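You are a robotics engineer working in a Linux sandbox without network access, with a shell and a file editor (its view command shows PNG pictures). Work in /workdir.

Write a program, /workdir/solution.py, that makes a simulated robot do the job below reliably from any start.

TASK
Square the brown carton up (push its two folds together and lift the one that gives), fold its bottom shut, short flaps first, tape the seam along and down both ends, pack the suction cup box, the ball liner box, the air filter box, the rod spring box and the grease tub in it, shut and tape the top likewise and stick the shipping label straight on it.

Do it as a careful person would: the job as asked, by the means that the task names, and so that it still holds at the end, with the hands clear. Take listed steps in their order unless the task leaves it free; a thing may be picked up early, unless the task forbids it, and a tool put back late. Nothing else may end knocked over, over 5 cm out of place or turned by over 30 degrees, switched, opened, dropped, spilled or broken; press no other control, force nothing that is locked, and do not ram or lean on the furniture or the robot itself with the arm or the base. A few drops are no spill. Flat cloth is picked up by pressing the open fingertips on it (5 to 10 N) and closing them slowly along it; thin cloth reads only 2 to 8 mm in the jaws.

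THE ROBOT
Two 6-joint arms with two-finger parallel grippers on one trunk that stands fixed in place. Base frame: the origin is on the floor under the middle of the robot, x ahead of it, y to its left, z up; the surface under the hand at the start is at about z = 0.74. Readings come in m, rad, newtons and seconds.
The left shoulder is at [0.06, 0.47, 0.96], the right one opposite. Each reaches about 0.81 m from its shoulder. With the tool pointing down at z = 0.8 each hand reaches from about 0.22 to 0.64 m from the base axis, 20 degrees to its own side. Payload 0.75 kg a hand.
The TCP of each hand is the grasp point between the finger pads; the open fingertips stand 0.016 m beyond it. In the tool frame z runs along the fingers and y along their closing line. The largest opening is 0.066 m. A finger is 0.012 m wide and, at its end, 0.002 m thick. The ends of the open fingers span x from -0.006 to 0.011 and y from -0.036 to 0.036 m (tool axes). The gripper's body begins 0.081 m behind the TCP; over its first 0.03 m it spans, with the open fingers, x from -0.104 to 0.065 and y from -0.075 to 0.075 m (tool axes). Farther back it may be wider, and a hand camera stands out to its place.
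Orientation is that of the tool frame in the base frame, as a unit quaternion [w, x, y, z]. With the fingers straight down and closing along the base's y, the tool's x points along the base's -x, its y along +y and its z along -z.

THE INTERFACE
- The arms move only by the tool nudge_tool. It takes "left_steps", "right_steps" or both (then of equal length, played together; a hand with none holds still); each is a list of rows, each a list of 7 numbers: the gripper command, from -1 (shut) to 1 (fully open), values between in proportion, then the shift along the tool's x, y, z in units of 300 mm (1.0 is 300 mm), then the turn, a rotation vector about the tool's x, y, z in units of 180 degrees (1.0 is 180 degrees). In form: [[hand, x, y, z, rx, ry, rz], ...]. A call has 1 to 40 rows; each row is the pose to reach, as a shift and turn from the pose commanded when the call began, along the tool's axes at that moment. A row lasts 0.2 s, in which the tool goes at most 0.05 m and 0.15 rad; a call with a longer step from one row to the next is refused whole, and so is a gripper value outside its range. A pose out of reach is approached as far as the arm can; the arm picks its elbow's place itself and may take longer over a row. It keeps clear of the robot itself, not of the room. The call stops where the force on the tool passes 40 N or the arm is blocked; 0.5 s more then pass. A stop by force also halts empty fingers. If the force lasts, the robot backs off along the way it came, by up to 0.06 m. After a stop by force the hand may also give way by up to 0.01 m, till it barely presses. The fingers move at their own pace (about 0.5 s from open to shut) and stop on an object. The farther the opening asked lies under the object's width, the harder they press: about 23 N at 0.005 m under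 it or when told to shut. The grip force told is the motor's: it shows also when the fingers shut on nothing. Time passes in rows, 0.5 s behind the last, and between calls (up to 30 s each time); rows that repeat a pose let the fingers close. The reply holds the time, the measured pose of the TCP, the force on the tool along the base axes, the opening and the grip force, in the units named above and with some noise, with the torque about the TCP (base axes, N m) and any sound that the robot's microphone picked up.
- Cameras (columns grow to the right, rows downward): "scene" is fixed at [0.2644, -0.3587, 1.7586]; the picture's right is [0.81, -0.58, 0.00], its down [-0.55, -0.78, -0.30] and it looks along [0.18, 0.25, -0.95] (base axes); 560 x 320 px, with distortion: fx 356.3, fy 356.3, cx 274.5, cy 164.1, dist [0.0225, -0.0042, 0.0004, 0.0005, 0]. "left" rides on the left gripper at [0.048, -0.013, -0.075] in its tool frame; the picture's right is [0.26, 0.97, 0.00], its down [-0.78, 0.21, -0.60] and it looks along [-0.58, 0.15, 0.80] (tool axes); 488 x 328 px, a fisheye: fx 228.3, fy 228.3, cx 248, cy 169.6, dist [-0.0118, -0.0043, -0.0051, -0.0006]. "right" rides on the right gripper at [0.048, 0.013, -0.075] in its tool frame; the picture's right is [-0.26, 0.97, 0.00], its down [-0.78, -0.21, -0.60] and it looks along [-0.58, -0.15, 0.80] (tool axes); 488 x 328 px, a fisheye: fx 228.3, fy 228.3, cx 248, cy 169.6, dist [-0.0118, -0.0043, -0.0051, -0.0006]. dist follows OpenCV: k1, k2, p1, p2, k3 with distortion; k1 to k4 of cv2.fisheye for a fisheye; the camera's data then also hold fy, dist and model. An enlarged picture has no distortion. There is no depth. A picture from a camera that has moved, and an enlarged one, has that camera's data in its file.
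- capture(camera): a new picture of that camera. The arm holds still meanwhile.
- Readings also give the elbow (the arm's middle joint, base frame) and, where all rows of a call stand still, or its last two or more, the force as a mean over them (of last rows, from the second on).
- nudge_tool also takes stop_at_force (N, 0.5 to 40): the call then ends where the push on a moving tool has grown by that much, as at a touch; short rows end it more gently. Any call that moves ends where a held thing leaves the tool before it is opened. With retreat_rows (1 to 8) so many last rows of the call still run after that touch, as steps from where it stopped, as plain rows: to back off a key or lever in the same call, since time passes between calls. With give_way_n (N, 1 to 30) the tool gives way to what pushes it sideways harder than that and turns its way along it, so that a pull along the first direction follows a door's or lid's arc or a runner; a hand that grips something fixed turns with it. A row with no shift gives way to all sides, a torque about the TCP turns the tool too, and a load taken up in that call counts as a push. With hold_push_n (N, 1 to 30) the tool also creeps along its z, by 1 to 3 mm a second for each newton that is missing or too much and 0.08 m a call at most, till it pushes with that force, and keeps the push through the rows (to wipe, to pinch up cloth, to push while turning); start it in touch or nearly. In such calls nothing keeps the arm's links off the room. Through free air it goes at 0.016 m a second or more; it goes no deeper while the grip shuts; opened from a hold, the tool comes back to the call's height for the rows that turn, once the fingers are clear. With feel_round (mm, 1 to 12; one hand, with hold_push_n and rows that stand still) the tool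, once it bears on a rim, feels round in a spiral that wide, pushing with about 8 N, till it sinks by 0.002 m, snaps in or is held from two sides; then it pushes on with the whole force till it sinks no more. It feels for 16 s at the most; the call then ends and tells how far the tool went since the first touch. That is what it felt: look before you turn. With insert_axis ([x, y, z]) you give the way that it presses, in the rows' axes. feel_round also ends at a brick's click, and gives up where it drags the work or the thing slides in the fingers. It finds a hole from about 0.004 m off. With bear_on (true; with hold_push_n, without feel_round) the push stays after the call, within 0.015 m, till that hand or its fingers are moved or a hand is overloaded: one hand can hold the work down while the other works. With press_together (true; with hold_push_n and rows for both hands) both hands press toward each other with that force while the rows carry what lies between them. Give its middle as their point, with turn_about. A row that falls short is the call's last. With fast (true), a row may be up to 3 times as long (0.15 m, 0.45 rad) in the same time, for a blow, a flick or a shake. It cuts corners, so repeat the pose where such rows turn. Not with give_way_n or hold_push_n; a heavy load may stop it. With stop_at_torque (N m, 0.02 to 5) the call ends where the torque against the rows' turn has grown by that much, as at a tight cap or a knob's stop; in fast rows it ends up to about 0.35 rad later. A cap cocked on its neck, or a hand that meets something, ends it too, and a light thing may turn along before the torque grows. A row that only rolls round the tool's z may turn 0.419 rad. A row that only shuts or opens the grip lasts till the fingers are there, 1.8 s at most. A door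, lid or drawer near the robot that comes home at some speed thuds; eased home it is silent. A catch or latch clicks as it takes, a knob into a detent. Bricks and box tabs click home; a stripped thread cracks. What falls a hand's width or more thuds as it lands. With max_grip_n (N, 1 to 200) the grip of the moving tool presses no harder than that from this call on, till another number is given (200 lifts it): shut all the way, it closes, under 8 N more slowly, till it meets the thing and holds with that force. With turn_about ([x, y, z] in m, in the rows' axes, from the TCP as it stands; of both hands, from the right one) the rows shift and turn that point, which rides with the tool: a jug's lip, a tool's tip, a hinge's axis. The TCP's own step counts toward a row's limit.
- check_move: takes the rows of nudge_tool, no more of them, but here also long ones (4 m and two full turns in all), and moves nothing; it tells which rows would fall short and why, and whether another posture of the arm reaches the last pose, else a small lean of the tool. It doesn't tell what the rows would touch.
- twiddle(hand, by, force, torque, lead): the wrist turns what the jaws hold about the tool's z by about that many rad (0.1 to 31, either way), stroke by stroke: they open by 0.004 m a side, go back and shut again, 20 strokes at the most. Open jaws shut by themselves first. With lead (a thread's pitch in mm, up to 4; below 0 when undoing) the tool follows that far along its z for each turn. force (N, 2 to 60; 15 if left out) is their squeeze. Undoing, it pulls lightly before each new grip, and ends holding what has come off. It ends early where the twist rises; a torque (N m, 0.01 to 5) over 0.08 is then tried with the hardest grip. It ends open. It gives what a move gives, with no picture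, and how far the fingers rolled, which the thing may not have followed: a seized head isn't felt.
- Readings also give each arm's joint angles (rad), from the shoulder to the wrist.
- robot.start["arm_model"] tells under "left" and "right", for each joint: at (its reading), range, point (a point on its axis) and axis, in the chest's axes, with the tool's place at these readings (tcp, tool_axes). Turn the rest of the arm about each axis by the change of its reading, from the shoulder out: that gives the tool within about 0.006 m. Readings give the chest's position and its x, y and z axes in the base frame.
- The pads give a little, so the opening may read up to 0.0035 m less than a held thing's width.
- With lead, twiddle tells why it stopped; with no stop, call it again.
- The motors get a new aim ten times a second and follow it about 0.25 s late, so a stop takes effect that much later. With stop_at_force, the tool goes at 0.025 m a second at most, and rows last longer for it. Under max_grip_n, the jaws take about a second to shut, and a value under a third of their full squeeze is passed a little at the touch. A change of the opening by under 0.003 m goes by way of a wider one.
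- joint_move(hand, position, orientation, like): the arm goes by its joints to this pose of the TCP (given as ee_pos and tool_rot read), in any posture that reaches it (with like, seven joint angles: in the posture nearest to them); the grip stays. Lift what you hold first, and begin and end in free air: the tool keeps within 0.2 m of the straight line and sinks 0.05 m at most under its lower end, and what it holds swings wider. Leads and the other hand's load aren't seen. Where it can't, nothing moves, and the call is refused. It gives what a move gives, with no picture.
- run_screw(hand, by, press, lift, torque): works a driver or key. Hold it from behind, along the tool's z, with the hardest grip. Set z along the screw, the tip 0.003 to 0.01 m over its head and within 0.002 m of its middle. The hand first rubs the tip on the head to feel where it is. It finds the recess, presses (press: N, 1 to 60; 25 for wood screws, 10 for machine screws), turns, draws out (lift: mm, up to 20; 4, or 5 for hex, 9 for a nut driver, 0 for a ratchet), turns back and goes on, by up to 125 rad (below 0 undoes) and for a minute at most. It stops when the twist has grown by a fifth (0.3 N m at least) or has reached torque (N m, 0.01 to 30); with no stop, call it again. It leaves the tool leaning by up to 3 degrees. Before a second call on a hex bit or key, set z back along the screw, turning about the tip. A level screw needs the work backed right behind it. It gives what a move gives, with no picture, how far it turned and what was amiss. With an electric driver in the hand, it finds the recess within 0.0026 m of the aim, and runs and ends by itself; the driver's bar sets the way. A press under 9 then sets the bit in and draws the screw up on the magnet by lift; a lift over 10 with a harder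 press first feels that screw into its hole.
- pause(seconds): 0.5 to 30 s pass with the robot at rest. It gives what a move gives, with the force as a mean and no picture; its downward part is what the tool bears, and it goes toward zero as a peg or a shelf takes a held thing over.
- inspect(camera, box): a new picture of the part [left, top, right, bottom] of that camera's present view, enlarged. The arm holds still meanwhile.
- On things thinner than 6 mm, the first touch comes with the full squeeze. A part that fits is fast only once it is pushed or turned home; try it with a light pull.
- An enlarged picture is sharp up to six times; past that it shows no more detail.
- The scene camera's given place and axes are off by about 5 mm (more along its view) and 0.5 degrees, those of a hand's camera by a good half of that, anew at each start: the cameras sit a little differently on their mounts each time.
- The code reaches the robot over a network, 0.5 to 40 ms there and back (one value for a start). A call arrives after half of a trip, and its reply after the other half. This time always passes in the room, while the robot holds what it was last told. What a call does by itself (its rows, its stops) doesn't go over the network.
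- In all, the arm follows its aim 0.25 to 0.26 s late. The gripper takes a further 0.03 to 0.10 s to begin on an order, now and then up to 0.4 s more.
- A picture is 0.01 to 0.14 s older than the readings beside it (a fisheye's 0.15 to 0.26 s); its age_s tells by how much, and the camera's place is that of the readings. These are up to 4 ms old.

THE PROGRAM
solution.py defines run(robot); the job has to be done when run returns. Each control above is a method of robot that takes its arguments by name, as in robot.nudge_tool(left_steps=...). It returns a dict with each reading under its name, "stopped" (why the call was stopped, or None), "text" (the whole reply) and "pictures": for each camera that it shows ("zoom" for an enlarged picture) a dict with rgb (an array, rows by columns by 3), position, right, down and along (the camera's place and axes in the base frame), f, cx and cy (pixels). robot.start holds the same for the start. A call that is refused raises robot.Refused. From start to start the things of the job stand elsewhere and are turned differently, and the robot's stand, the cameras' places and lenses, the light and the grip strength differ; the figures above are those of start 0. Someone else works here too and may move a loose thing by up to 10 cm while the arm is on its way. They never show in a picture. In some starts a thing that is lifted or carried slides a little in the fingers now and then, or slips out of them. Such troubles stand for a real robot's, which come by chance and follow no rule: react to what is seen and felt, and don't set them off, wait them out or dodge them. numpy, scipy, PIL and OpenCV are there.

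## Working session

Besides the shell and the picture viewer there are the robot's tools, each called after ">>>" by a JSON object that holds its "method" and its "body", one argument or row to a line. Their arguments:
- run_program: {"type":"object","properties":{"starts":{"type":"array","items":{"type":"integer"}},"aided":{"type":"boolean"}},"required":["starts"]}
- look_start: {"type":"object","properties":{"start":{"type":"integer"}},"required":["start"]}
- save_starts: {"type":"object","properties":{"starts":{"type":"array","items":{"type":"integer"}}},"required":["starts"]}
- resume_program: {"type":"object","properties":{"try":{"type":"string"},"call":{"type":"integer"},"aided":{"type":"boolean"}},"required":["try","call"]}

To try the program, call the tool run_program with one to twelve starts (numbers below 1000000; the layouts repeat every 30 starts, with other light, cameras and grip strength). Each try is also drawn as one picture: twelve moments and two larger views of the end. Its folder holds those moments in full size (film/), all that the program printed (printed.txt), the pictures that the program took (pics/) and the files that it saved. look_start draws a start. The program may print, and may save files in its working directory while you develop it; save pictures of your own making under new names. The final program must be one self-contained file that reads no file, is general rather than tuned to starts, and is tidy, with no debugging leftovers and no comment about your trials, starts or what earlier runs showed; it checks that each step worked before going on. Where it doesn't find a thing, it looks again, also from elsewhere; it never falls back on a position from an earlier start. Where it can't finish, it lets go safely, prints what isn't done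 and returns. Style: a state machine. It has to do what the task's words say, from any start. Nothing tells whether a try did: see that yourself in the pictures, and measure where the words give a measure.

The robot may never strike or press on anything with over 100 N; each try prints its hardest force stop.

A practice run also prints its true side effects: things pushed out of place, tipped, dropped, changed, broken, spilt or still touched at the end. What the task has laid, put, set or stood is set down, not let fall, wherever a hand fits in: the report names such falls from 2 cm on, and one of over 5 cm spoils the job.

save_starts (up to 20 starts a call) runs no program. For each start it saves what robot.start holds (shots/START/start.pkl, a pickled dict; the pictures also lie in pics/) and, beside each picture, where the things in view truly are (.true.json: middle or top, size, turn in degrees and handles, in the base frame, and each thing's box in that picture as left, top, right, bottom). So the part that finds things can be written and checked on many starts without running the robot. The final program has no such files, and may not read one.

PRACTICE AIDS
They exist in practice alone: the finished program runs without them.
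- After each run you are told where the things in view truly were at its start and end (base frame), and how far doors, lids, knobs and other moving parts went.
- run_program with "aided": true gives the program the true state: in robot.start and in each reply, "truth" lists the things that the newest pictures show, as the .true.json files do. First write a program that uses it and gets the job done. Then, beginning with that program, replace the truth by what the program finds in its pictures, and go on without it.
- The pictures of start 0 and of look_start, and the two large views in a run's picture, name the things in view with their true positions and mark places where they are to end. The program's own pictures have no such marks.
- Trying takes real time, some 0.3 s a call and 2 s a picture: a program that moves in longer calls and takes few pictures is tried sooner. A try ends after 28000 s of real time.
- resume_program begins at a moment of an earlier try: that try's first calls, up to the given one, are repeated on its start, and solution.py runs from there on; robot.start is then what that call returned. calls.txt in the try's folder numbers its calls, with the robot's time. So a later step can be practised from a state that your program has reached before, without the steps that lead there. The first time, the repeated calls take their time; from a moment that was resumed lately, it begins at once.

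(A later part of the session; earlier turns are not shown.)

```bash
cd /workdir; cat f/f_bench.py
```

```text
# ---------------------------------------------------------------- the bench: what is where, and how to look and to get about

PARKS = {'left': [(0.33, 0.36, 1.05), (0.25, 0.62, 1.02)],
         'right': [(0.33, -0.46, 1.08), (0.2, -0.47, 1.08), (0.17, -0.3, 1.05), (0.06, -0.27, 1.05), (0.06, -0.16, 1.05)]}
WORK_AREA = block((0.27, 0.74), (-0.56, 0.26), (TABLE, TABLE + 0.06))


def outline_of(boxes):
    return np.vstack([skin(box, 0.06) for box in boxes])


class Bench:
    def __init__(self, robot):
        self.arms = Arms(robot)
        self.camera = np.eye(3), np.zeros(3)
        self.view = Picture(robot.start['pictures']['scene'], *self.camera)
        self.near, self.left, self.room = fit_room(self.shown(robot.start['pictures']['scene']))
        self.goods, self.gun, self.label, self.tube, self.carton = {}, None, None, None, None
        self.doubted, self.spoilt = None, set()
        self.extra = [block((0.25, 0.75), (-0.66, 0.3), (TABLE, 0.82))]

    # ---- getting about

    def obstacles(self, but=None):
        boxes = self.room + self.extra + [box for good, box in self.goods.items() if good != but]
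        if self.gun and but != 'gun':
            boxes += placed(GUN_BOXES, *self.gun)
        if self.label:
            boxes += placed([FEEDER], *self.label[:2]) + [self.label._replace(half=LABEL_HALF + 0.004)] * (but != 'label')
        if self.tube:
            boxes += self.tube.boxes()
        return boxes + (self.carton.bulk() if self.carton else [])

    def posture(self, hand, keys, bend=0):
        """The best posture from which the hand can follow the keys, with the wrist bent a given way if told, and its ease."""
        arm, found = self.arms[hand], []
        for q in arm.kin.postures(*keys[0][:2]):
            if q[4] * bend >= 0 and (way := arm.follow(keys, q)):
                ease = min(map(arm.kin.ease, way))
                found.append((ease + 0.1 * (q[4] > 0), q, ease))
        return max(found, key=lambda item: item[0])[1:] if found else (None, -1)

    def reaches(self, strokes, bend=0, ease=0.0):
        return all(self.posture(hand, keys, bend)[1] > ease for hand in HANDS if (keys := keys_of(strokes, hand)))

    def room_for(self, hand, strokes, obstacles, bend):
        """How freely a hand can do its part of the strokes; below zero where it cannot."""
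        arm, keys = self.arms[hand], keys_of(strokes, hand)
        q, ease = self.posture(hand, keys, bend)
        if q is None:
            return -1
        return min(ease / 10, *(Solids(obstacles).gap(arm.points(q, 0.03)) for q in arm.follow(keys, q)))

    def go(self, hand, posture):
        arm = self.arms[hand]
        for q in self.arms.route(hand, posture, self.obstacles()):
            gently = arm.load and q[4] * arm.aim[4] > 0 and min(abs(q[4]), abs(arm.aim[4])) > 0.15
            (self.arms.glide if gently else self.arms.swing)(hand, q)

    def approach(self, strokes, **bends):
        """Bring the named hands to where their strokes begin."""
        postures = {hand: self.posture(hand, keys_of(strokes, hand), bend)[0] for hand, bend in bends.items()}
        for hand, posture in postures.items():
            if posture is None:
                raise Trouble(f'the work is out of the {hand} hand\'s reach')
        for hand, posture in postures.items():
            other = OTHER[hand]
            if other in bends and Solids(self.arms[other].boxes()).gap(self.arms[hand].points(posture)) < 0.02:
                self.go(other, self.parks(other)[0])
            self.go(hand, posture)

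    def play(self, strokes):
        for part in strokes:
            try:
                self.arms.move(part.speed, 0.5, part.hold, **part.ways)
            except Trouble:
                if not part.may_stop:
                    raise
            if part.check and not part.check[0](self.arms):
                raise Trouble(part.check[1])

    def perform(self, strokes, **bends):
        self.approach(strokes, **bends)
        self.play(strokes)

    def parks(self, hand):
        """Postures that keep an arm out of the way, the handiest first."""
        arm, found = self.arms[hand], []
        for place in np.array(PARKS[hand]):
            back = (arm.kin.shoulder - place) * FLAT
            q = max(arm.kin.postures(place, leaning(back, 10, back)), key=lambda q: q[4])
            if not found or Solids(self.room).gap(arm.points(q)) > 0.025:
                found.append(q)
        return found

    def touch(self, hand, key):
        """Lower the hand through a key till the table stops it; the height of its lowest point there."""
        arm = self.arms[hand]
        self.arms.move(**{hand: raised(key, 0.018)}, hold=1)
        free, weight = arm.lag[2], arm.force[2]
        for depth in np.arange(0.001, 0.03, 0.004):
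            self.arms.move(0.03, hold=1, **{hand: raised(key, -depth)})
            if arm.lag[2] - free > 0.006 or arm.force[2] - weight > 11:
                return hand_points(*arm.pose, arm.width)[:, 2].min() + 0.0005
        raise Trouble('the table is not where it was thought to be')

    # ---- looking

    def shown(self, data, masked=True):
        return Picture(data, *self.camera, [box for hand in HANDS if masked for box in self.arms[hand].boxes(bare=True)])

    def enlarged(self, points, margin):
        """What the scene camera shows round these points."""
        uv, shape = self.view.project(points), V(1.75, 1)
        half = (np.ptp(uv, axis=0) / 2 + margin * self.view.focal / norm(points.mean(0) - self.view.eye)) / shape
        half = min(max(half.max(), 27), (self.view.size / shape).min() / 2) * shape
        middle = np.clip((uv.min(0) + uv.max(0)) / 2, half, self.view.size - half)
        box = np.r_[middle - half, middle + half].round().astype(int).tolist()
        return self.arms.robot.inspect(camera='scene', box=box)['pictures']['zoom']

    def hidden(self, hand, points, posture=None):
        return Solids(self.arms[hand].boxes(posture)).hide(points, self.view.eye, 0.01).mean()

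    def look(self, points, margin=0.02, free=HANDS, allowed=0.03):
        """A picture of these points, with the free hands out of the way."""
        for hand in free:
            if (now := self.hidden(hand, points)) > allowed:
                share, n = min((max(self.hidden(hand, points, q), allowed), n) for n, q in enumerate(self.parks(hand)))
                if share < now:
                    self.go(hand, self.parks(hand)[n])
        return self.shown(self.enlarged(points, margin))

    def seek(self, name, fit, boxes, free=HANDS, allowed=0.03):
        """Find a thing where it was last, else with a wider and freer view, else anywhere on the table."""
        points = outline_of(boxes)
        for attempt in range(2 if boxes[0] is WORK_AREA else 0, 3):
            if attempt == 2:
                points = outline_of([WORK_AREA])
            if (found := fit(self.look(points, (0.035, 0.12, 0.04)[attempt], free, 0 if attempt else allowed), attempt)) is not None:
                return found
        raise Trouble(f'the {name} is not to be seen')

    def find_good(self, good, free=HANDS):
        self.goods[good] = self.seek(good.name, lambda picture, _: fit_good(picture, good), [self.goods.get(good, WORK_AREA)], free)

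    def find_goods(self):
        picture = self.look(outline_of(list(self.goods.values()) or [block((0.28, 0.62), (self.left - 0.36, self.left), (TABLE, 0.78))]))
        for good in GOODS:
            if box := fit_good(picture, good):
                self.goods[good] = box
            else:
                self.find_good(good)

    def find_gun(self, free=HANDS):
        boxes = placed(GUN_BOXES, *self.gun) if self.gun else [WORK_AREA]
        self.gun = self.seek('tape gun', lambda picture, _: fit_gun(picture), boxes, free)

    def find_label(self):
        self.label = self.seek('label', lambda picture, _: fit_label(picture), [self.label or WORK_AREA])

    def find_flat(self):
        def fit(picture, attempt):
            if self.tube and not attempt:
                return fit_flat(picture, self.tube.middle, 0.03, self.tube.yaw + np.arange(-8, 9, 2))
            return fit_flat(picture, V(0.43, self.left - 0.45, 0), 0.16, range(-135, -44, 2))

        self.tube = self.seek('flat carton', fit, self.tube.boxes() if self.tube else [WORK_AREA])

    def find_tube(self):
        self.tube = self.seek('opened carton', lambda picture, _: fit_tube(picture, self.tube), self.tube.boxes(), allowed=0.1)

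    def find_carton(self, free=HANDS, **flaps):
        def fit(picture, attempt):
            return fit_carton(picture, self.carton, flaps, (0.035, 0.09, 0.12)[attempt], (14, 24, 36)[attempt])

        self.carton = self.seek('carton', fit, self.carton.boxes(), free, 0.1)

    def view_from(self, hand):
        data = self.arms.robot.capture(camera=hand)['pictures'][hand]
        (p0, R0), (p1, R1) = self.arms[hand].read_pose, self.arms[hand].pose
        return Picture(data, R1 @ R0.T, p1 + R1 @ R0.T @ (data['position'] - p0) - data['position'])

    def correction(self, name, place, shift):
        """What to add to a thing's place, when a hand's camera shows it shifted by so much (None: not at all).

        A big shift means that it has been moved, unless the scene camera has found it in the same place twice.
        """
        confirmed = self.doubted is not None and norm(self.doubted - place) < 0.008
        self.doubted = None
        if shift is not None and norm(shift) < 0.021:
            return shift / 2
        if not confirmed:
            self.doubted = place
            raise Trouble(f'the {name} has been moved')
        return np.zeros(3)

    # ---- learning the errors of the camera and of the joints

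    def showing_postures(self, hand, count=8):
        """Varied postures in which the scene camera sees both fingertips, in a short order."""
        arm, solids, chance = self.arms[hand], Solids(self.obstacles()), np.random.default_rng(1)
        found, sideways = [], (-0.12, 0.16) if hand == 'left' else (-0.42, 0)
        for _ in range(600):
            point = V(chance.uniform(0.34, 0.56), chance.uniform(*sideways), 0.815 + 0.15 * (len(found) % 2) * chance.random())
            toward = heading(bearing(arm.kin.shoulder - point) + chance.uniform(-80, 80))
            p, R = tip_at(point, leaning(toward, chance.uniform(25, 65), toward) @ rotz(chance.choice([0, 180]) + chance.uniform(-60, 60)))
            q = min(arm.kin.postures(p, R), key=lambda q: abs(q[3]), default=None)
            tips = point + np.array([V(0, s * 0.034, -z) for s in (1, -1) for z in (0, 0.02)]) @ R.T
            if q is None or arm.kin.ease(q) < 0.1 or solids.gap(arm.points(q)) < 0.03:
                continue
            uv = self.view.project(point)
            if (uv > 30).all() and (uv < self.view.size - 30).all() and \
                    not Solids(placed(PALM, p, R) + arm.boxes(q)[-2:]).hide(tips, self.view.eye, 0.012).any():
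                found.append(q)
            if len(found) == count:
                break
        order = [arm.aim]
        while found:
            found.sort(key=lambda q: -np.abs(q - order[-1]).sum())
            order.append(found.pop())
        return order[1:]

    def touching_keys(self, hand):
        """Two free spots on the table, far apart, that the hand reaches."""
        kin, found = self.arms[hand].kin, []
        solids = Solids([box for box in self.obstacles() if box is not self.room[1]])
        for x, y in itertools.product(np.arange(self.near + 0.05, 0.68, 0.02), self.left - np.arange(0.03, 0.75, 0.02)):
            toward = (kin.shoulder - V(x, y, 0)) * FLAT
            if 0.3 < norm(toward) < 0.68 and (room := solids.gap(V(x, y, TABLE + 0.005)[None])) > 0.03:
                key = tip_at(V(x, y, TABLE), leaning(toward, np.interp(norm(toward), (0.5, 0.68), (5, 40)), toward), 0)
                found.append((min(room, 0.06), key))
        found = [key for _, key in sorted(found, key=lambda item: -item[0])[:150]
                 if solids.gap(hand_points(*key)) > 0.022 and self.posture(hand, [raised(key, 0.1), raised(key, -0.02)], 1)[1] > 0.05]
        return found[:1] + sorted(found[1:], key=lambda key: -norm(key[0] - found[0][0]))[:1]

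    def learn(self, shots, touches, reach):
        """Fit the errors to the fingertips in these pictures and to the touches; how well that fits."""
        sights = []
        for hand, angles, width, picture in shots:
            picture.place(*self.camera)
            pose = self.arms[hand].kin.pose(angles + self.arms[hand].offsets)
            sights.append((hand, angles, picture, find_fingers(picture, *pose, width, reach)))
        errors, misfit = solve_errors(self.arms, sights, touches)
        self.camera = rmat(errors[:3]), errors[3:6]
        self.view.place(*self.camera)
        for hand, offsets in zip(HANDS, errors[6:].reshape(2, 6)):
            arm = self.arms[hand]
            arm.aim, arm.offsets = arm.aim + offsets - arm.offsets, offsets
        return misfit

    # ---- handling the goods

    def grasps(self, hand, good, box, solids, options):
        """The options by which the hand can take a good from above, the best first, with their merits."""
        arm, found = self.arms[hand], []
        for grasp in options:
            if (hand, good, grasp) in self.spoilt and box is self.goods.get(good):
                continue
            key = good_key(box, grasp)
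            low, high = (max(arm.kin.postures(*raised(key, up)), key=lambda q: q[4], default=None) for up in (0, 0.07))
            if low is None or high is None or min(low[4], high[4]) < 0 or np.abs(low - high).max() > 0.9:
                continue
            if (ease := min(arm.kin.ease(low), arm.kin.ease(high))) > 0:
                gap = min(solids.gap(arm.points(q, opening_for(good))) for q in (low, (low + high) / 2, high))
                if gap > 0.004:
                    askew = abs(grasp.roll) + abs(wrap(grasp.turn, 90)) * (good != TUB)
                    found.append((50 * min(gap, 0.012) + ease - abs(grasp.lean) / 100 - askew / 30, grasp))
        return sorted(found, reverse=True)

    def take(self, hand, good, grasp):
        arm, box = self.arms[hand], self.goods[good]
        key = (*good_key(box, grasp), opening_for(good))
        self.approach([stroke(0, **{hand: [raised(key, 0.07), key]})], **{hand: 1})
        self.arms.move(**{hand: raised(key, 0.04)}, hold=1)
        seen = fit_good(self.view_from(hand), good)
        box = box._replace(centre=box.centre + self.correction(good.name, box.centre, seen and seen.centre - box.centre))
        key = good_key(box, grasp)
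        self.arms.settle(hand)
        self.arms.move(0.05, hold=1, **{hand: [raised(key, 0.036), key]})
        if arm.lag[2] > 0.006:
            self.spoilt.add((hand, good, grasp))
            raise Trouble(f'a finger came down on the {good.name}')
        self.arms.grip(hand, 0)
        self.check_held(hand, good)
        p, R = arm.goal
        arm.load = [Box((box.centre - p) @ R, R.T @ box.axes, box.half)]
        del self.goods[good]
        self.arms.move(0.1, **{hand: raised(key, 0.07)})
        self.check_held(hand, good)

    def check_held(self, hand, good):
        if abs(self.arms[hand].width + 0.002 - good.size[1] / 1000) > 0.006:
            self.arms[hand].load = []
            raise Trouble(f'the {good.name} is not in the {hand} hand')

    def put(self, hand, good, key, height, opening):
        """Carry a good to a height over a key, set it down there and leave it."""
        self.approach([stroke(0, **{hand: [raised(key, height), key]})], **{hand: 1})
        self.check_held(hand, good)
        self.arms.move(**{hand: raised(key, min(height, 0.09))}, hold=1)
        self.arms.settle(hand)
        self.play([stroke(0.08, **{hand: raised(key, 0.02)}), stroke(0.03, 1, **{hand: key})])
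        self.check_held(hand, good)
        self.arms.grip(hand, opening, 3)
        self.arms[hand].load = []
        self.arms.move(0.1, **{hand: raised(key, height)})

    def free_spots(self, good, solids):
        """Places on the table with room for a good, the roomiest first."""
        spots = [(min(solids.gap(V(x, y, TABLE + 0.02)[None]), 0.07), x, y)
                 for x in np.arange(self.near + 0.055, 0.68, 0.025) for y in self.left - np.arange(0.045, 0.72, 0.025)]
        return [(room, x, y) for room, x, y in sorted(spots, reverse=True) if room > good.size[0] / 2000 + 0.018]

    def plan_shift(self, good, hands, taken, merit):
        """A hand, a grasp and the best free place to move a good to, clear of the boxes that are taken; or None."""
        box, things = self.goods[good], self.obstacles(but=good)
        solids = Solids(things)
        spots = self.free_spots(good, Solids([thing for thing in things if thing is not self.room[1]] + taken))
        ways = sorted(((value, hand, grasp) for hand in hands
                       for value, grasp in self.grasps(hand, good, box, solids, any_grasp(good))), reverse=True)
        tried, found = set(), []
        for _, hand, grasp in ways:
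            if (hand, grasp.lean) in tried or found or len(tried) > 8:
                continue
            tried.add((hand, grasp.lean))
            for room, x, y in spots:
                reach = [norm((self.arms[name].kin.shoulder - V(x, y, 0)) * FLAT) for name in (hand, 'right')]
                if reach[0] > 0.6 + 0.19 * sind(abs(grasp.lean)) or len(found) > 12 or (hands == ['left'] and reach[1] > 0.67):
                    continue
                for yaw in range(0, 360, 30):
                    goal = good_box(good, x, y, yaw)
                    if (way := self.grasps(hand, good, goal, solids, [grasp])) and (value := merit(good, goal)) is not None:
                        found.append((min(value, way[0][0]) + 10 * room, (hand, grasp, goal)))
        return max(found, key=lambda item: item[0])[1] if found else None

    def shift(self, good, hand, grasp, goal):
        self.take(hand, good, grasp)
        self.put(hand, good, raised(good_key(goal, grasp), -0.001), 0.07, opening_for(good))
        self.goods[good] = goal


def opening_for(good):
    return min(OPEN, good.size[1] / 1000 + 0.02)


def turns_of(good):
    return range(0, 360, 30 if good == TUB else 90 if good.size[0] == good.size[1] else 180)


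def packing_grasps(good):
    return [Grasp(turn, good.slot[3], 0) for turn in turns_of(good)]


def relay_grasps(good):
    return [Grasp(turn, lean, roll) for turn in turns_of(good) for lean in (0, 15, -15, 30, -30, -42)
            for roll in ((0,) if good == TUB else (0, 12, -12))]


def any_grasp(good):
    askew = ((0, 0), (0, 12), (0, -12), (0, 22), (0, -22), (20, 14), (20, -14), (-20, 14), (-20, -14))
    return [Grasp(turn + twist, lean, roll) for turn in turns_of(good) for lean in (0, 15, -15, 30, -30, -42, -52)
            for twist, roll in (askew[:1] if good == TUB else askew)]
```

```bash
cd /workdir; cat f/b_arms.py f/z_dev.py
```

```text
# ---------------------------------------------------------------- the arms

HANDS = ('left', 'right')
OTHER = {'left': 'right', 'right': 'left'}
OPEN = 0.066
WAIST_TORQUE = 9.6
TIP = V(0.0025, 0, 0.016)                               # the fingertips in the tool frame
SAG = V(0.013, 0.003, 0.003, 0.015, 0.015, 0.03)            # rad that a joint yields to 1 N m
STICK = V(0.003, 0.010, 0.006, 0.0015, 0.0015, 0.004)   # rad that a joint loses to friction
PALM = [block(*spans, scale=0.001) for spans in (
    ((-19, 19), (-75, 75), (-81, -100)), ((19, 62), (-26, 26), (-70, -92)), ((-115, -60), (-25, 25), (-92, -140)),
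    ((-60, -19), (-15, 15), (-85, -115)), ((-30, 30), (-32, 32), (-100, -230)))]
PALM_POINTS = np.vstack([skin(box, step) for box, step in zip(PALM, (0.015, 0.015, 0.018, 0.02, 0.035))])
FINGER_POINTS = np.vstack([[V(x, y, 16 - 61 * s) / 1000 for s in np.linspace(0, 1, 8)
                            for x in np.linspace(-1.5 - 19 * s, 6 + 22 * s, 3) for y in (6 * s, 2 + 22 * s)],
                           skin(block((-20, 29), (6, 24), (-45, -81), 0.001), 0.02)])
LINK_POINTS = 0.036 * np.vstack([np.eye(3), -np.eye(3), CORNERS / math.sqrt(3)])
PLATFORM = block((-0.4, 0.19), (-0.6, 0.6), (0, 0.83))


def tip_at(point, R, opening=None, tip=TIP):
    """The key that puts the fingertips on a point."""
    return (point - R @ tip, R) if opening is None else (point - R @ tip, R, opening)


def hand_points(p, R, opening):
    finger = FINGER_POINTS + LEFT * opening / 2
    return p + np.vstack([PALM_POINTS, finger, finger * V(1, -1, 1)]) @ R.T


class Kinematics:
    """A waist, a shoulder, an elbow and a spherical wrist."""
    JOINTS = [0, 1, 3, 4, 5, 6]

    def __init__(self, model, chest):
        at, points, self.limits = (np.array(model[key])[self.JOINTS] for key in ('at', 'point', 'range'))
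        mirror = model['axis'][0][2]
        self.sign = V(mirror, 1, 1, mirror, 1, mirror)
        self.shoulder = points[1] + chest
        self.upper = (rmat(UP * mirror * at[0]) @ rmat(LEFT * at[1])).T @ (points[2] - points[1]) * V(1, 0, 1)
        self.fore, self.hand = norm(points[4] - points[2]), norm(model['tcp'] - points[4])

    def chain(self, q):
        """The tool's pose, a point on each joint's axis, and the axes."""
        q = q * self.sign
        waist = rmat(UP * q[0])
        elbow = self.shoulder + waist @ rmat(LEFT * q[1]) @ self.upper
        fore = waist @ rmat(LEFT * (q[1] + q[2]))
        wrist = elbow + self.fore * fore[:, 2]
        bent = fore @ rmat(UP * q[3]) @ rmat(LEFT * q[4])
        R = bent @ rmat(UP * q[5])
        points = np.array([self.shoulder, self.shoulder, elbow, (elbow + 2 * wrist) / 3, wrist, wrist + 0.105 * R[:, 2]])
        axes = np.array([UP, waist[:, 1], waist[:, 1], fore[:, 2], bent[:, 1], R[:, 2]]) * self.sign[:, None]
        return wrist + self.hand * R[:, 2], R, points, axes

    def pose(self, q):
        return self.chain(q)[:2]

    def postures(self, p, R):
        """The postures with the elbow up that reach a pose: one for each way that the wrist can bend."""
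        w = p - self.hand * R[:, 2] - self.shoulder
        upper, offset = norm(self.upper), math.atan2(self.upper[0], self.upper[2])
        c = (w @ w - upper ** 2 - self.fore ** 2) / (2 * upper * self.fore)
        if abs(c) > 0.975:
            return []
        waist, elbow = math.atan2(w[1], w[0]), math.acos(c) + offset
        lift = math.acos(w[2] / norm(w)) - math.atan2(self.fore * math.sqrt(1 - c * c), upper + self.fore * c) - offset
        M = (rmat(UP * waist) @ rmat(LEFT * (lift + elbow))).T @ R
        bend = math.acos(min(1, max(-1, M[2, 2])))
        found = [self.sign * V(waist, lift, elbow, math.atan2(s * M[1, 2], s * M[0, 2]), s * bend,
                               math.atan2(s * M[2, 1], -s * M[2, 0])) for s in (1, -1)]
        return [q for q in found if self.slack(q) > 0]

    def slack(self, q):
        """How far the posture is from the nearest joint limit."""
        return min((q - self.limits[:, 0]).min(), (self.limits[:, 1] - q).min()) - 0.06

    def ease(self, q):
        """How far the posture is from a limit, a straight elbow or a straight wrist, up to plenty."""
        return min(self.slack(q), q[2] - 0.42, abs(q[4]) - 0.15, 0.5)

    def nearest(self, p, R, q):
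        return min(self.postures(p, R), key=lambda other: np.abs(other - q).sum(), default=None)

    def torques(self, q, push):
        """What the arm's weight and the answer to a push of the tool ask of each joint."""
        p, R, points, axes = self.chain(q)
        masses = ((0.8, 0.3 * points[1] + 0.7 * points[2]), (0.33, 0.45 * points[2] + 0.55 * points[3]),
                  (0.4, (points[3] + points[4]) / 2), (0.1, (points[4] + points[5]) / 2),
                  (0.55, p - R @ V(0.008, 0, 0.115)))
        torque = (np.cross(push, p - points) * axes).sum(1)
        for n, (mass, centre) in enumerate(masses, 2):
            lever = centre - points[:n]
            torque[:n] += 9.81 * mass * (lever[:, 0] * axes[:n, 1] - lever[:, 1] * axes[:n, 0])
        return torque


class Arm:
    """One arm: its readings, the errors of its joints, and what it was last told."""

    def __init__(self, name, start):
        self.name = name
        self.kin = Kinematics(start['arm_model'][name], V(*start['chest position']))
        self.offsets = np.zeros(6)      # true joint angles less the readings
        self.load = []                  # boxes that it carries, in the tool frame
        self.read(start)
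        self.give_up_aim(sagging=True)
        self.opening = self.width

    def read(self, reply):
        name = self.name
        self.read_pose = V(*reply[name + '_ee_pos']), Rotation.from_quat(np.roll(reply[name + '_tool_rot'], -1)).as_matrix()
        self.angles = V(*reply[name + '_joint angles'])[Kinematics.JOINTS]
        self.width, self.force = reply[name + '_grip_width'], V(*reply[name + '_force'])

    def give_up_aim(self, sagging=False):
        """Take the present posture as the aim, as the robot does when a move ends early."""
        self.stick, self.trim, self.push = np.zeros(6), np.zeros(6), np.zeros(3)
        self.aim = self.angles + self.offsets
        self.told = self.command(self.aim) if sagging else self.read_pose

    def command(self, q):
        """The pose to ask for, so that the soft joints come to rest in the true posture q."""
        q = q - self.offsets
        return self.kin.pose(q - SAG * self.kin.torques(q, self.push) + self.stick + self.trim)

    def rows(self, plan):
        """The rows of one call for a plan, as far as they turn the tool by less than half a turn."""
        p0, R0 = self.told
        rows = ([min(1.0, 2 * opening / OPEN - 1), *((p - p0) @ R0 / 0.3).tolist(), *(rvec(R0.T @ R) / math.pi).tolist()]
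                for (p, R), opening, _ in plan)
        return list(itertools.takewhile(lambda row: math.hypot(*row[4:]) < 0.9, rows))

    @property
    def pose(self):
        (p, R), (p0, R0), (p1, R1) = self.read_pose, self.kin.pose(self.angles), self.kin.pose(self.angles + self.offsets)
        return p + p1 - p0, R1 @ R0.T @ R

    @property
    def goal(self):
        return self.kin.pose(self.aim)

    @property
    def tip(self):
        p, R = self.pose
        return p + R @ TIP

    @property
    def lag(self):
        """How far the tool is held off its goal."""
        return self.pose[0] - self.goal[0]

    def points(self, q, opening=None):
        """Points on the hand, the back of the elbow, the forearm and the load in a posture."""
        p, R, joints, axes = self.kin.chain(q)
        parts = [hand_points(p, R, self.opening if opening is None else opening),
                 joints[2] + 0.06 * cross(unit(joints[2] - joints[1]), axes[1]) + LINK_POINTS]
        parts += [joints[2] + (joints[4] - joints[2]) * share + LINK_POINTS for share in np.linspace(0, 1, 6)]
        return np.vstack(parts + [p + skin(box, 0.03) @ R.T for box in self.load])

    def strength(self, point, direction):
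        """How hard the waist can push there in a level direction."""
        return WAIST_TORQUE / max(0.3, abs(cross(point - self.kin.shoulder, direction)[2]))

    def boxes(self, q=None, bare=False):
        p, R, joints, axes = self.kin.chain(self.aim if q is None else q)
        fingers = [block(x, (s * self.width / 2, s * (self.width / 2 + thick)), z) for s in (1, -1)
                   for x, thick, z in (((-0.01, 0.018), 0.012, (-0.015, 0.016)), ((-0.02, 0.029), 0.024, (-0.081, -0.015)))]
        links = [Box((a + b) / 2, frame(b - a, axes[1]), V(width, 0.035, norm(b - a) / 2 + 0.03))
                 for a, b, width in ((joints[1], joints[2], 0.055), (joints[2], joints[4], 0.04))]
        return placed(PALM + fingers + ([] if bare else self.load), p, R) + links

    def follow(self, keys, q, step=0.25):
        """The postures along keys from the posture q on, or None where the arm cannot follow them."""
        way = []
        for p, R, *_ in keys:
            p0, R0 = self.kin.pose(q)
            turn = rvec(R @ R0.T)
            count = math.ceil(max(norm(p - p0) / 0.2, norm(turn), 1e-6) / step)
            for share in np.arange(1, count + 1) / count:
                last, q = q, self.kin.nearest(p0 + share * (p - p0), rmat(share * turn) @ R0, q)
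                if q is None or np.abs(q - last).max() > 1.0:
                    return None
            way.append(q)
        return way


class Arms:
    """Both arms, moved in true coordinates."""

    def __init__(self, robot):
        self.robot = robot
        self.left, self.right = Arm('left', robot.start), Arm('right', robot.start)
        self.shoulders, self.heard = (self.left.kin.shoulder, self.right.kin.shoulder), []

    def __getitem__(self, hand):
        return getattr(self, hand)

    def call(self, hands, control, **arguments):
        """Run a control of the robot; a move that ends early is a Trouble."""
        try:
            reply = getattr(self.robot, control)(**arguments)
        except self.robot.Refused as refusal:
            raise Trouble(f'{control} was refused: {refusal}') from refusal
        self.left.read(reply)
        self.right.read(reply)
        lines = reply['text'].split('\n')
        self.heard += [sound for line in lines if line.startswith('heard: ') for sound in line[7:].split(', ')]
        short = [line for line in lines if 'out of reach' in line]
        if reply['stopped'] or short:
            for hand in hands:
                self[hand].give_up_aim(sagging=not reply['stopped'])
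            raise Trouble(reply['stopped'] or short[0])

    def move(self, speed=0.12, turn=0.6, hold=0, **ways):
        """Move one hand or both through keys along straight lines; they pass their n-th keys together."""
        ways = {hand: [way] if isinstance(way, tuple) else list(way) for hand, way in ways.items()}
        count = max(map(len, ways.values()))
        for hand, way in ways.items():
            keys = [(*self[hand].goal, self[hand].opening, self[hand].push)]
            for key in way + way[-1:] * (count - len(way)):
                keys.append((*key, *(keys[-1][2], np.zeros(3))[len(key) - 2:]))
            ways[hand] = keys
        spans = np.max([[max(norm(b[0] - a[0]) / speed, norm(rvec(b[1] @ a[1].T)) / turn, norm(b[3] - a[3]) / 12, 1e-3)
                         for a, b in zip(way, way[1:])] for way in ways.values()], axis=0)
        times = np.r_[0, np.cumsum(spans)]
        ticks = math.ceil(times[-1] / 0.2)
        phases = np.interp(np.r_[np.arange(1, ticks + 1) / ticks, np.ones(hold)] * times[-1], times, np.arange(count + 1))
        plans = {hand: self.plan(self[hand], way, phases) for hand, way in ways.items()}
        while any(plans.values()):
            rows = {hand: self[hand].rows(plan[:40]) for hand, plan in plans.items()}
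            count = min(map(len, rows.values()))
            for hand, plan in plans.items():
                self[hand].opening = plan[count - 1][1]
            self.call(plans, 'nudge_tool', **{hand + '_steps': part[:count] for hand, part in rows.items()})
            for hand, plan in plans.items():
                self[hand].told, _, self[hand].aim = plan[count - 1]
                del plan[:count]

    @staticmethod
    def plan(arm, keys, phases):
        """For each row: the pose to ask for, the opening and the true posture."""
        q, rows = arm.aim, []
        for phase in phases:
            n = min(len(keys) - 2, max(0, math.ceil(phase - 1e-9) - 1))
            (p0, R0, _, push0), (p1, R1, opening, push1), share = keys[n], keys[n + 1], phase - n
            last, q = q, arm.kin.nearest(p0 + share * (p1 - p0), rmat(share * rvec(R1 @ R0.T)) @ R0, q)
            if q is None or np.abs(q - last).max() > 0.9:
                raise Trouble(f'the {arm.name} hand cannot reach {p1.round(3)}')
            arm.stick, arm.push = np.clip(arm.stick + 2 * (q - last), -STICK, STICK), push0 + share * (push1 - push0)
            rows.append((arm.command(q), float(opening), q))
        return rows

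    def grip(self, hand, opening, rows=4):
        self.move(**{hand: (*self[hand].goal, opening)}, hold=rows - 1)

    def limit_grip(self, hand, force):
        arm = self[hand]
        self.call([hand], 'nudge_tool', max_grip_n=force, **{hand + '_steps': arm.rows([(arm.told, arm.opening, arm.aim)] * 3)})

    def settle(self, *hands):
        """Take out what the hands lag in free air."""
        for arm in map(self.__getitem__, hands):
            arm.trim = arm.trim + arm.aim - arm.angles - arm.offsets
        self.move(**{hand: self[hand].goal for hand in hands}, hold=1)

    def swing(self, hand, posture, step=1.5):
        """Go to a posture along the straight line between the joint angles, by other steps where the robot declines one."""
        arm = self[hand]
        start = arm.aim
        count = math.ceil(np.abs(posture - start).max() / step + 1e-9)
        for n in range(1, count + 1):
            q = start + (posture - start) * n / count
            if n < count and abs(q[4]) < 0.25:
                q[4] = math.copysign(0.25, posture[4])
            arm.stick, arm.trim, arm.push = STICK * np.sign(q - arm.aim), np.zeros(6), np.zeros(3)
            p, R = arm.command(q)
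            try:
                self.call([hand], 'joint_move', hand=hand, position=p.tolist(), like=np.insert(q - arm.offsets, 2, 0).tolist(),
                          orientation=np.roll(Rotation.from_matrix(R).as_quat(), 1).tolist())
            except Trouble as trouble:
                if not trouble.__cause__ or (n == count and step < 0.5):
                    raise
                if n == count:
                    self.swing(hand, posture, step / 2)
            else:
                arm.told, arm.aim = (p, R), q

    def glide(self, hand, posture):
        """The same at a gentle pace, with the wrist bent as it is."""
        arm = self[hand]
        count = math.ceil(np.abs(posture - arm.aim).max() / 0.12 + 1e-9)
        self.move(**{hand: [arm.kin.pose(q) for q in np.linspace(arm.aim, posture, count + 1)[1:]]}, speed=0.15, turn=0.5)

    def route(self, hand, posture, obstacles):
        """Postures that lead to this one clear of the obstacles and of the other arm."""
        arm = self[hand]
        solids = Solids(obstacles + self[OTHER[hand]].boxes())
        ends = [(q, solids.gap(arm.points(q))) for q in (arm.aim, posture)]

        def clear(q):
            wanted = min([0.03] + [gap - 0.003 + 0.04 * np.abs(q - end).max() for end, gap in ends])
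            return arm.kin.slack(q) > 0 and q[1] > min(-0.85, posture[1], arm.aim[1]) - 0.01 and solids.gap(arm.points(q)) > wanted

        def open_line(a, b):
            return all(map(clear, np.linspace(a, b, int(np.abs(a - b).max() / 0.05) + 2)[1:]))

        lifts = [V(0, -lift, 0, 0, 0, 0) for lift in (0, 0.15, 0.3, 0.5, 0.75, 1.0)]
        starts = [arm.aim + lift for lift in lifts if open_line(arm.aim, arm.aim + lift)]
        goals = [posture + lift for lift in lifts if open_line(posture, posture + lift)]
        ways = sorted(([a, b] for a in starts for b in goals), key=lambda way: -way[0][1] - way[1][1])
        chance = np.random.default_rng(0)
        ways += [[a, (a + b) / 2 + chance.normal(0, V(0.4, 0.4, 0.4, 0.6, 0.5, 0.6)), b] for a, b in ways[:8] * 25]
        for way in ways:
            if all(map(clear, way)) and all(map(open_line, way, way[1:])):
                way = [arm.aim] + way + [posture]
                return [b for a, b in zip(way, way[1:]) if np.abs(a - b).max() > 1e-6]
        raise Trouble(f'there is no free way for the {hand} hand')


# ---------------------------------------------------------------- development only
import pickle, os, sys, glob, builtins, time, base64, zlib, traceback
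np.set_printoptions(precision=3, suppress=True, linewidth=200)
CK = None
STOP = None
LIMIT = 2400
class Rec:
    def __init__(s, robot):
        s._r = robot; s.start = robot.start; s.Refused = robot.Refused; s.n = 0; s.last = robot.start; s.truth = {}; s.now = {}; s.said = {}
        s.f = open('log.pkl', 'wb'); pickle.dump(('start', {}, robot.start), s.f); s.f.flush()
    def changes(s):
        out = []
        c, yaw, _ = true_carton(s.now); w = s.now.get('brown carton'); items = {}
        if c is not None: items['C'] = (V(*c, yaw), V(.002, .002, .003, 1.5))
        elif w: items['W'] = (V(*w['centre'], w['yaw'], w['tilt']), V(.002, .002, .003, 1.5, 3))
        for n, t in s.now.items():
            if n.startswith('brown carton ') and 'now' in t:
                k = n.split()[2][0] + n.split()[3][0]
                if k not in ('rw', 'bw'): items[k] = (V(t['now']), 2)
            elif not n.startswith('brown') and 'centre' in t and 'tilt' in t:
                items[n.split()[-2 if 'gun' not in n else -1][:4].upper()] = (V(*t['centre'], t['yaw'] * ('tub' not in n), t['tilt']), V(.004, .004, .004, 5, 5))
        for k, (v, tol) in items.items():
            if k not in s.said or len(s.said[k]) != len(v) or (np.abs(v - s.said[k]) > tol).any():
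                s.said[k] = v; out.append(k + (f'{v[0]:.0f}' if len(v) == 1 else mm(v[:3]) + '/'.join(f'{a:.0f}' for a in v[3:])))
        return '>> ' + ' '.join(sorted(out)) if out else ''
    def __getattr__(s, name):
        def call(**k):
            r = getattr(s._r, name)(**k)
            s.n += 1
            if 'clock' in r: s.last = r
            if name in ('inspect', 'capture'): s.truth = {t['name']: t for t in r.get('truth') or []}
            s.now = {t['name']: t for t in r.get('truth') or []}
            keep = dict(r)
            if name not in ('inspect', 'capture'): keep.pop('pictures', None)
            pickle.dump((name, k, keep), s.f); s.f.flush()
            return r
        return call
def quiet(limit=2100):
    import threading
    sys.stdout = open('out.txt', 'w', buffering=1)
    def bark(): print('WATCHDOG'); os._exit(1)
    t = threading.Timer(limit, bark); t.daemon = True; t.start()
def enc(x):
    if isinstance(x, tuple) and hasattr(x, '_fields'): return ('@', type(x).__name__, [enc(v) for v in x])
    if isinstance(x, dict): return ('@', 'dict', [(enc(k), enc(v)) for k, v in x.items()])
    if isinstance(x, (list, tuple)): return type(x)(enc(v) for v in x)
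    return x
def dec(x):
    if isinstance(x, tuple) and len(x) == 3 and isinstance(x[0], str) and x[0] == '@':
        if x[1] == 'dict': return {dec(k): dec(v) for k, v in x[2]}
        if x[1] == 'Good': return [g for g in GOODS if g.name == x[2][0]][0]
        return globals()[x[1]](*[dec(v) for v in x[2]])
    if isinstance(x, (list, tuple)): return type(x)(dec(v) for v in x)
    return x
def mm(v): return '(' + ' '.join(f'{1000 * a:.0f}' for a in v) + ')'
def true_carton(T):
    th = {n[13:]: t for n, t in T.items() if n.startswith('brown carton ')}
    flaps = ' '.join(f"{n.split()[0][0]}{n.split()[1][0]}{t['now']:.0f}" for n, t in th.items() if 'now' in t)
    c = yaw = None
    if 'inside' in th: c, yaw = V(*th['inside']['top']), th['inside']['yaw'] % 180
    for end in ('top', 'bottom'):
        for a, b, d in (('front', 'back', 90), ('left', 'right', 0)):
            if c is None and f'{a} {end} flap' in th and f'{b} {end} flap' in th:
                p, q = V(*th[f'{a} {end} flap']['pivot']), V(*th[f'{b} {end} flap']['pivot'])
                c, yaw = (p + q) / 2, (bearing(th[f'{a} {end} flap']['axis']) + 90 - d) % 180
    return c, yaw, flaps
class DevArms(Arms):
    def note(s, what, hands, n):
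        print(f'  {s.robot.n} {what}', ' | '.join(f'{h[0].upper()} {mm(s[h].tip)} lag{mm(s[h].lag)} F{mm(s[h].force / 1000)} w{s[h].width * 1000:.0f}' for h in hands), *s.heard[n:], s.robot.changes())
    def move(s, speed=0.12, turn=0.6, hold=0, **ways):
        n = len(s.heard)
        try: super().move(speed, turn, hold, **ways)
        finally: s.note('m', ways, n)
    def call(s, hands, control, **k):
        try: super().call(hands, control, **k)
        except Trouble as t: print('  STOP', str(t)[:110]); raise
    def swing(s, hand, posture, step=1.5):
        n = len(s.heard)
        if step < 1.5: print('  DECLINED', step, s[hand].aim, posture)
        try: super().swing(hand, posture, step)
        finally: s.note('s', [hand], n)
class Dev(Job):
    def __init__(s, robot, ck):
        if not ck:
            globals()['Arms'], old = DevArms, Arms
            super().__init__(robot); globals()['Arms'] = old
            s.first = {k: robot.start[k] for k in robot.start if k not in ('pictures', 'truth', 'text')}
            s.first['pictures'] = {'scene': dict(robot.start['pictures']['scene'], rgb=robot.start['pictures']['scene']['rgb'] * 0)}
            return
        now, robot.start = robot.start, ck['first']
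        super().__init__.__func__ and None
        s.arms = DevArms(robot); robot.start = now; robot.n = ck['n']
        s.__dict__.update(dec(ck['job'])); s.first = ck['first']
        s.view = Picture(s.first['pictures']['scene'], *s.camera); s.shots = []
        for h in HANDS: s.arms[h].__dict__.update(dec(ck[h]))
        for k, v in getattr(Dev, 'DEFAULTS', {}).items(): s.__dict__.setdefault(k, v)
    def save(s, state):
        ck = dict(first=s.first, n=s.arms.robot.n, state=state, job=enc({k: v for k, v in s.__dict__.items() if k not in ('arms', 'view', 'shots', 'first')}),
                  **{h: enc({k: v for k, v in s.arms[h].__dict__.items() if k != 'kin'}) for h in HANDS})
        open(f'ck_{s.arms.robot.n}.bin', 'wb').write(zlib.compress(pickle.dumps(ck)))
    def seek(s, name, *a, **k):
        t0 = time.process_time(); n0 = s.arms.robot.n
        f = super().seek(name, *a, **k); T = s.arms.robot.truth; say = ''
        if name == 'carton':
            c, yaw, flaps = true_carton(T)
            say = f'{mm(f[:2])} yaw {f.yaw:.0f} skew {f.skew:.0f} flaps {np.round(f[4:8])}' + (f' ERR {mm(f.centre[:2] - c[:2])} {wrap(f.yaw - yaw, 180):.1f}' if c is not None else '') + ' true ' + flaps
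        elif name in ('flat carton', 'opened carton'):
            c, yaw, flaps = true_carton(T); w = T.get('brown carton'); say = f'{mm(f[:2])} yaw {f.yaw:.1f} angle {f.angle:.0f}'
            if w: say += f" ERR {mm((f.fold + f.along * (CARD / 2 + HALF_LENGTH) - w['centre'])[:2])} {wrap(f.yaw - w['yaw'], 180):.1f}"
            elif c is not None: say += f' ERR~ {wrap(f.yaw - yaw, 180):.1f}'
            say += ' true ' + flaps
        elif name == 'tape gun':
            t = T.get('red tape gun'); roll = f[0] + f[1] @ ROLL; say = f'{mm(roll)} yaw {bearing(f[1][:, 0]):.1f}'
            if t: say += f" ERR {mm((roll - t['centre'] - rotz(t['yaw']) @ V(0.0345, 0.0077, 0))[:2])} {wrap(bearing(f[1][:, 0]) - t['yaw'], 180):.1f} tilt {t['tilt']}"
        else:
            t = T.get('shipping label' if name == 'label' else name); say = f'{mm(f.centre)} yaw {bearing(f.axes[:, 0]):.0f}'
            if t: say += f" ERR {mm(f.centre - t['centre'])} {wrap(bearing(f.axes[:, 0]) - t['yaw'], 90):.0f} tilt {t['tilt']}"
        print(f'  {s.arms.robot.n} SEE {name} {say} q {QUAL[-1] if QUAL else 0:.2f} cpu {time.process_time() - t0:.1f}'); QUAL.clear()
        return f
    def find_goods(s):
        super().find_goods(); T = s.arms.robot.truth
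        print(f'  {s.arms.robot.n} SEE goods', ' '.join(f"{g.tint}{mm(b.centre[:2])}" + (f"E{mm((b.centre - T[g.name]['centre'])[:2])}" if g.name in T else '') for g, b in s.goods.items()))
    def learn(s, *a):
        m = super().learn(*a)
        print(f'  LEARN {m * 1000:.2f} cam', np.degrees(rvec(s.camera[0])).round(2), mm(s.camera[1]), *[np.degrees(s.arms[h].offsets).round(1) for h in HANDS]); return m
    def correction(s, name, place, shift):
        print(f'  {s.arms.robot.n} HAND', name, shift is not None and mm(shift[:2])); return super().correction(name, place, shift)
    def roll(s, strokes):
        n = super().roll(strokes); print('  ROLL', ''.join(w[0] for w in s.arms.heard)); return n
    def taping_way(s, *a):
        w = super().taping_way(*a); print('  WAY', w); return w
    def shift(s, good, hand, grasp, goal):
        print('  SHIFT', good.name, hand, grasp, mm(goal.centre)); super().shift(good, hand, grasp, goal)
    def measure_seat(s):
        super().measure_seat(); print('  SEAT', s.seat, s.arms.robot.truth.get('red tape gun'))
QUAL = []
_refine = refine
def refine(*a, **k):
    r = _refine(*a, **k); QUAL.append(float(r[1])); QUAL.sort(); return r
def staged(name, f):
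    def g(s):
        r = s.arms.robot
        print(f'== {r.n} {name} t={r.last.get("clock", 0):.0f} cpu={time.process_time():.0f}'); s.save(name)
        if STOP and STOP(s, name): return 'done'
        return f(s)
    return g
def run(robot):
    cv2.setNumThreads(1); quiet(LIMIT)
    for nm in [n for n, f in vars(Job).items() if n in STATES]: setattr(Dev, nm, staged(nm, getattr(Dev, nm)))
    ck = CK and pickle.loads(zlib.decompress(base64.b64decode(CK)))
    try:
        job = Dev(Rec(robot), ck)
        job.run(*([START or ck['state']] if ck else []))
        print(f'== {job.arms.robot.n} end t={job.arms.robot.last.get("clock", 0):.0f} cpu={time.process_time():.0f}')
        job.arms.robot.inspect(camera='scene', box=[0, 0, *job.view.size.astype(int).tolist()])
        print('TRUE', true_carton(job.arms.robot.truth))
    except Exception: traceback.print_exc(file=sys.stdout)
START = None
STATES = 'survey show_fingers touch_table make_room slide_flat square_up stand_up fold_short fold_left fold_right hold_flaps take_gun tape turn_over spread pack gather take_label lay_label press_label'.split()
```

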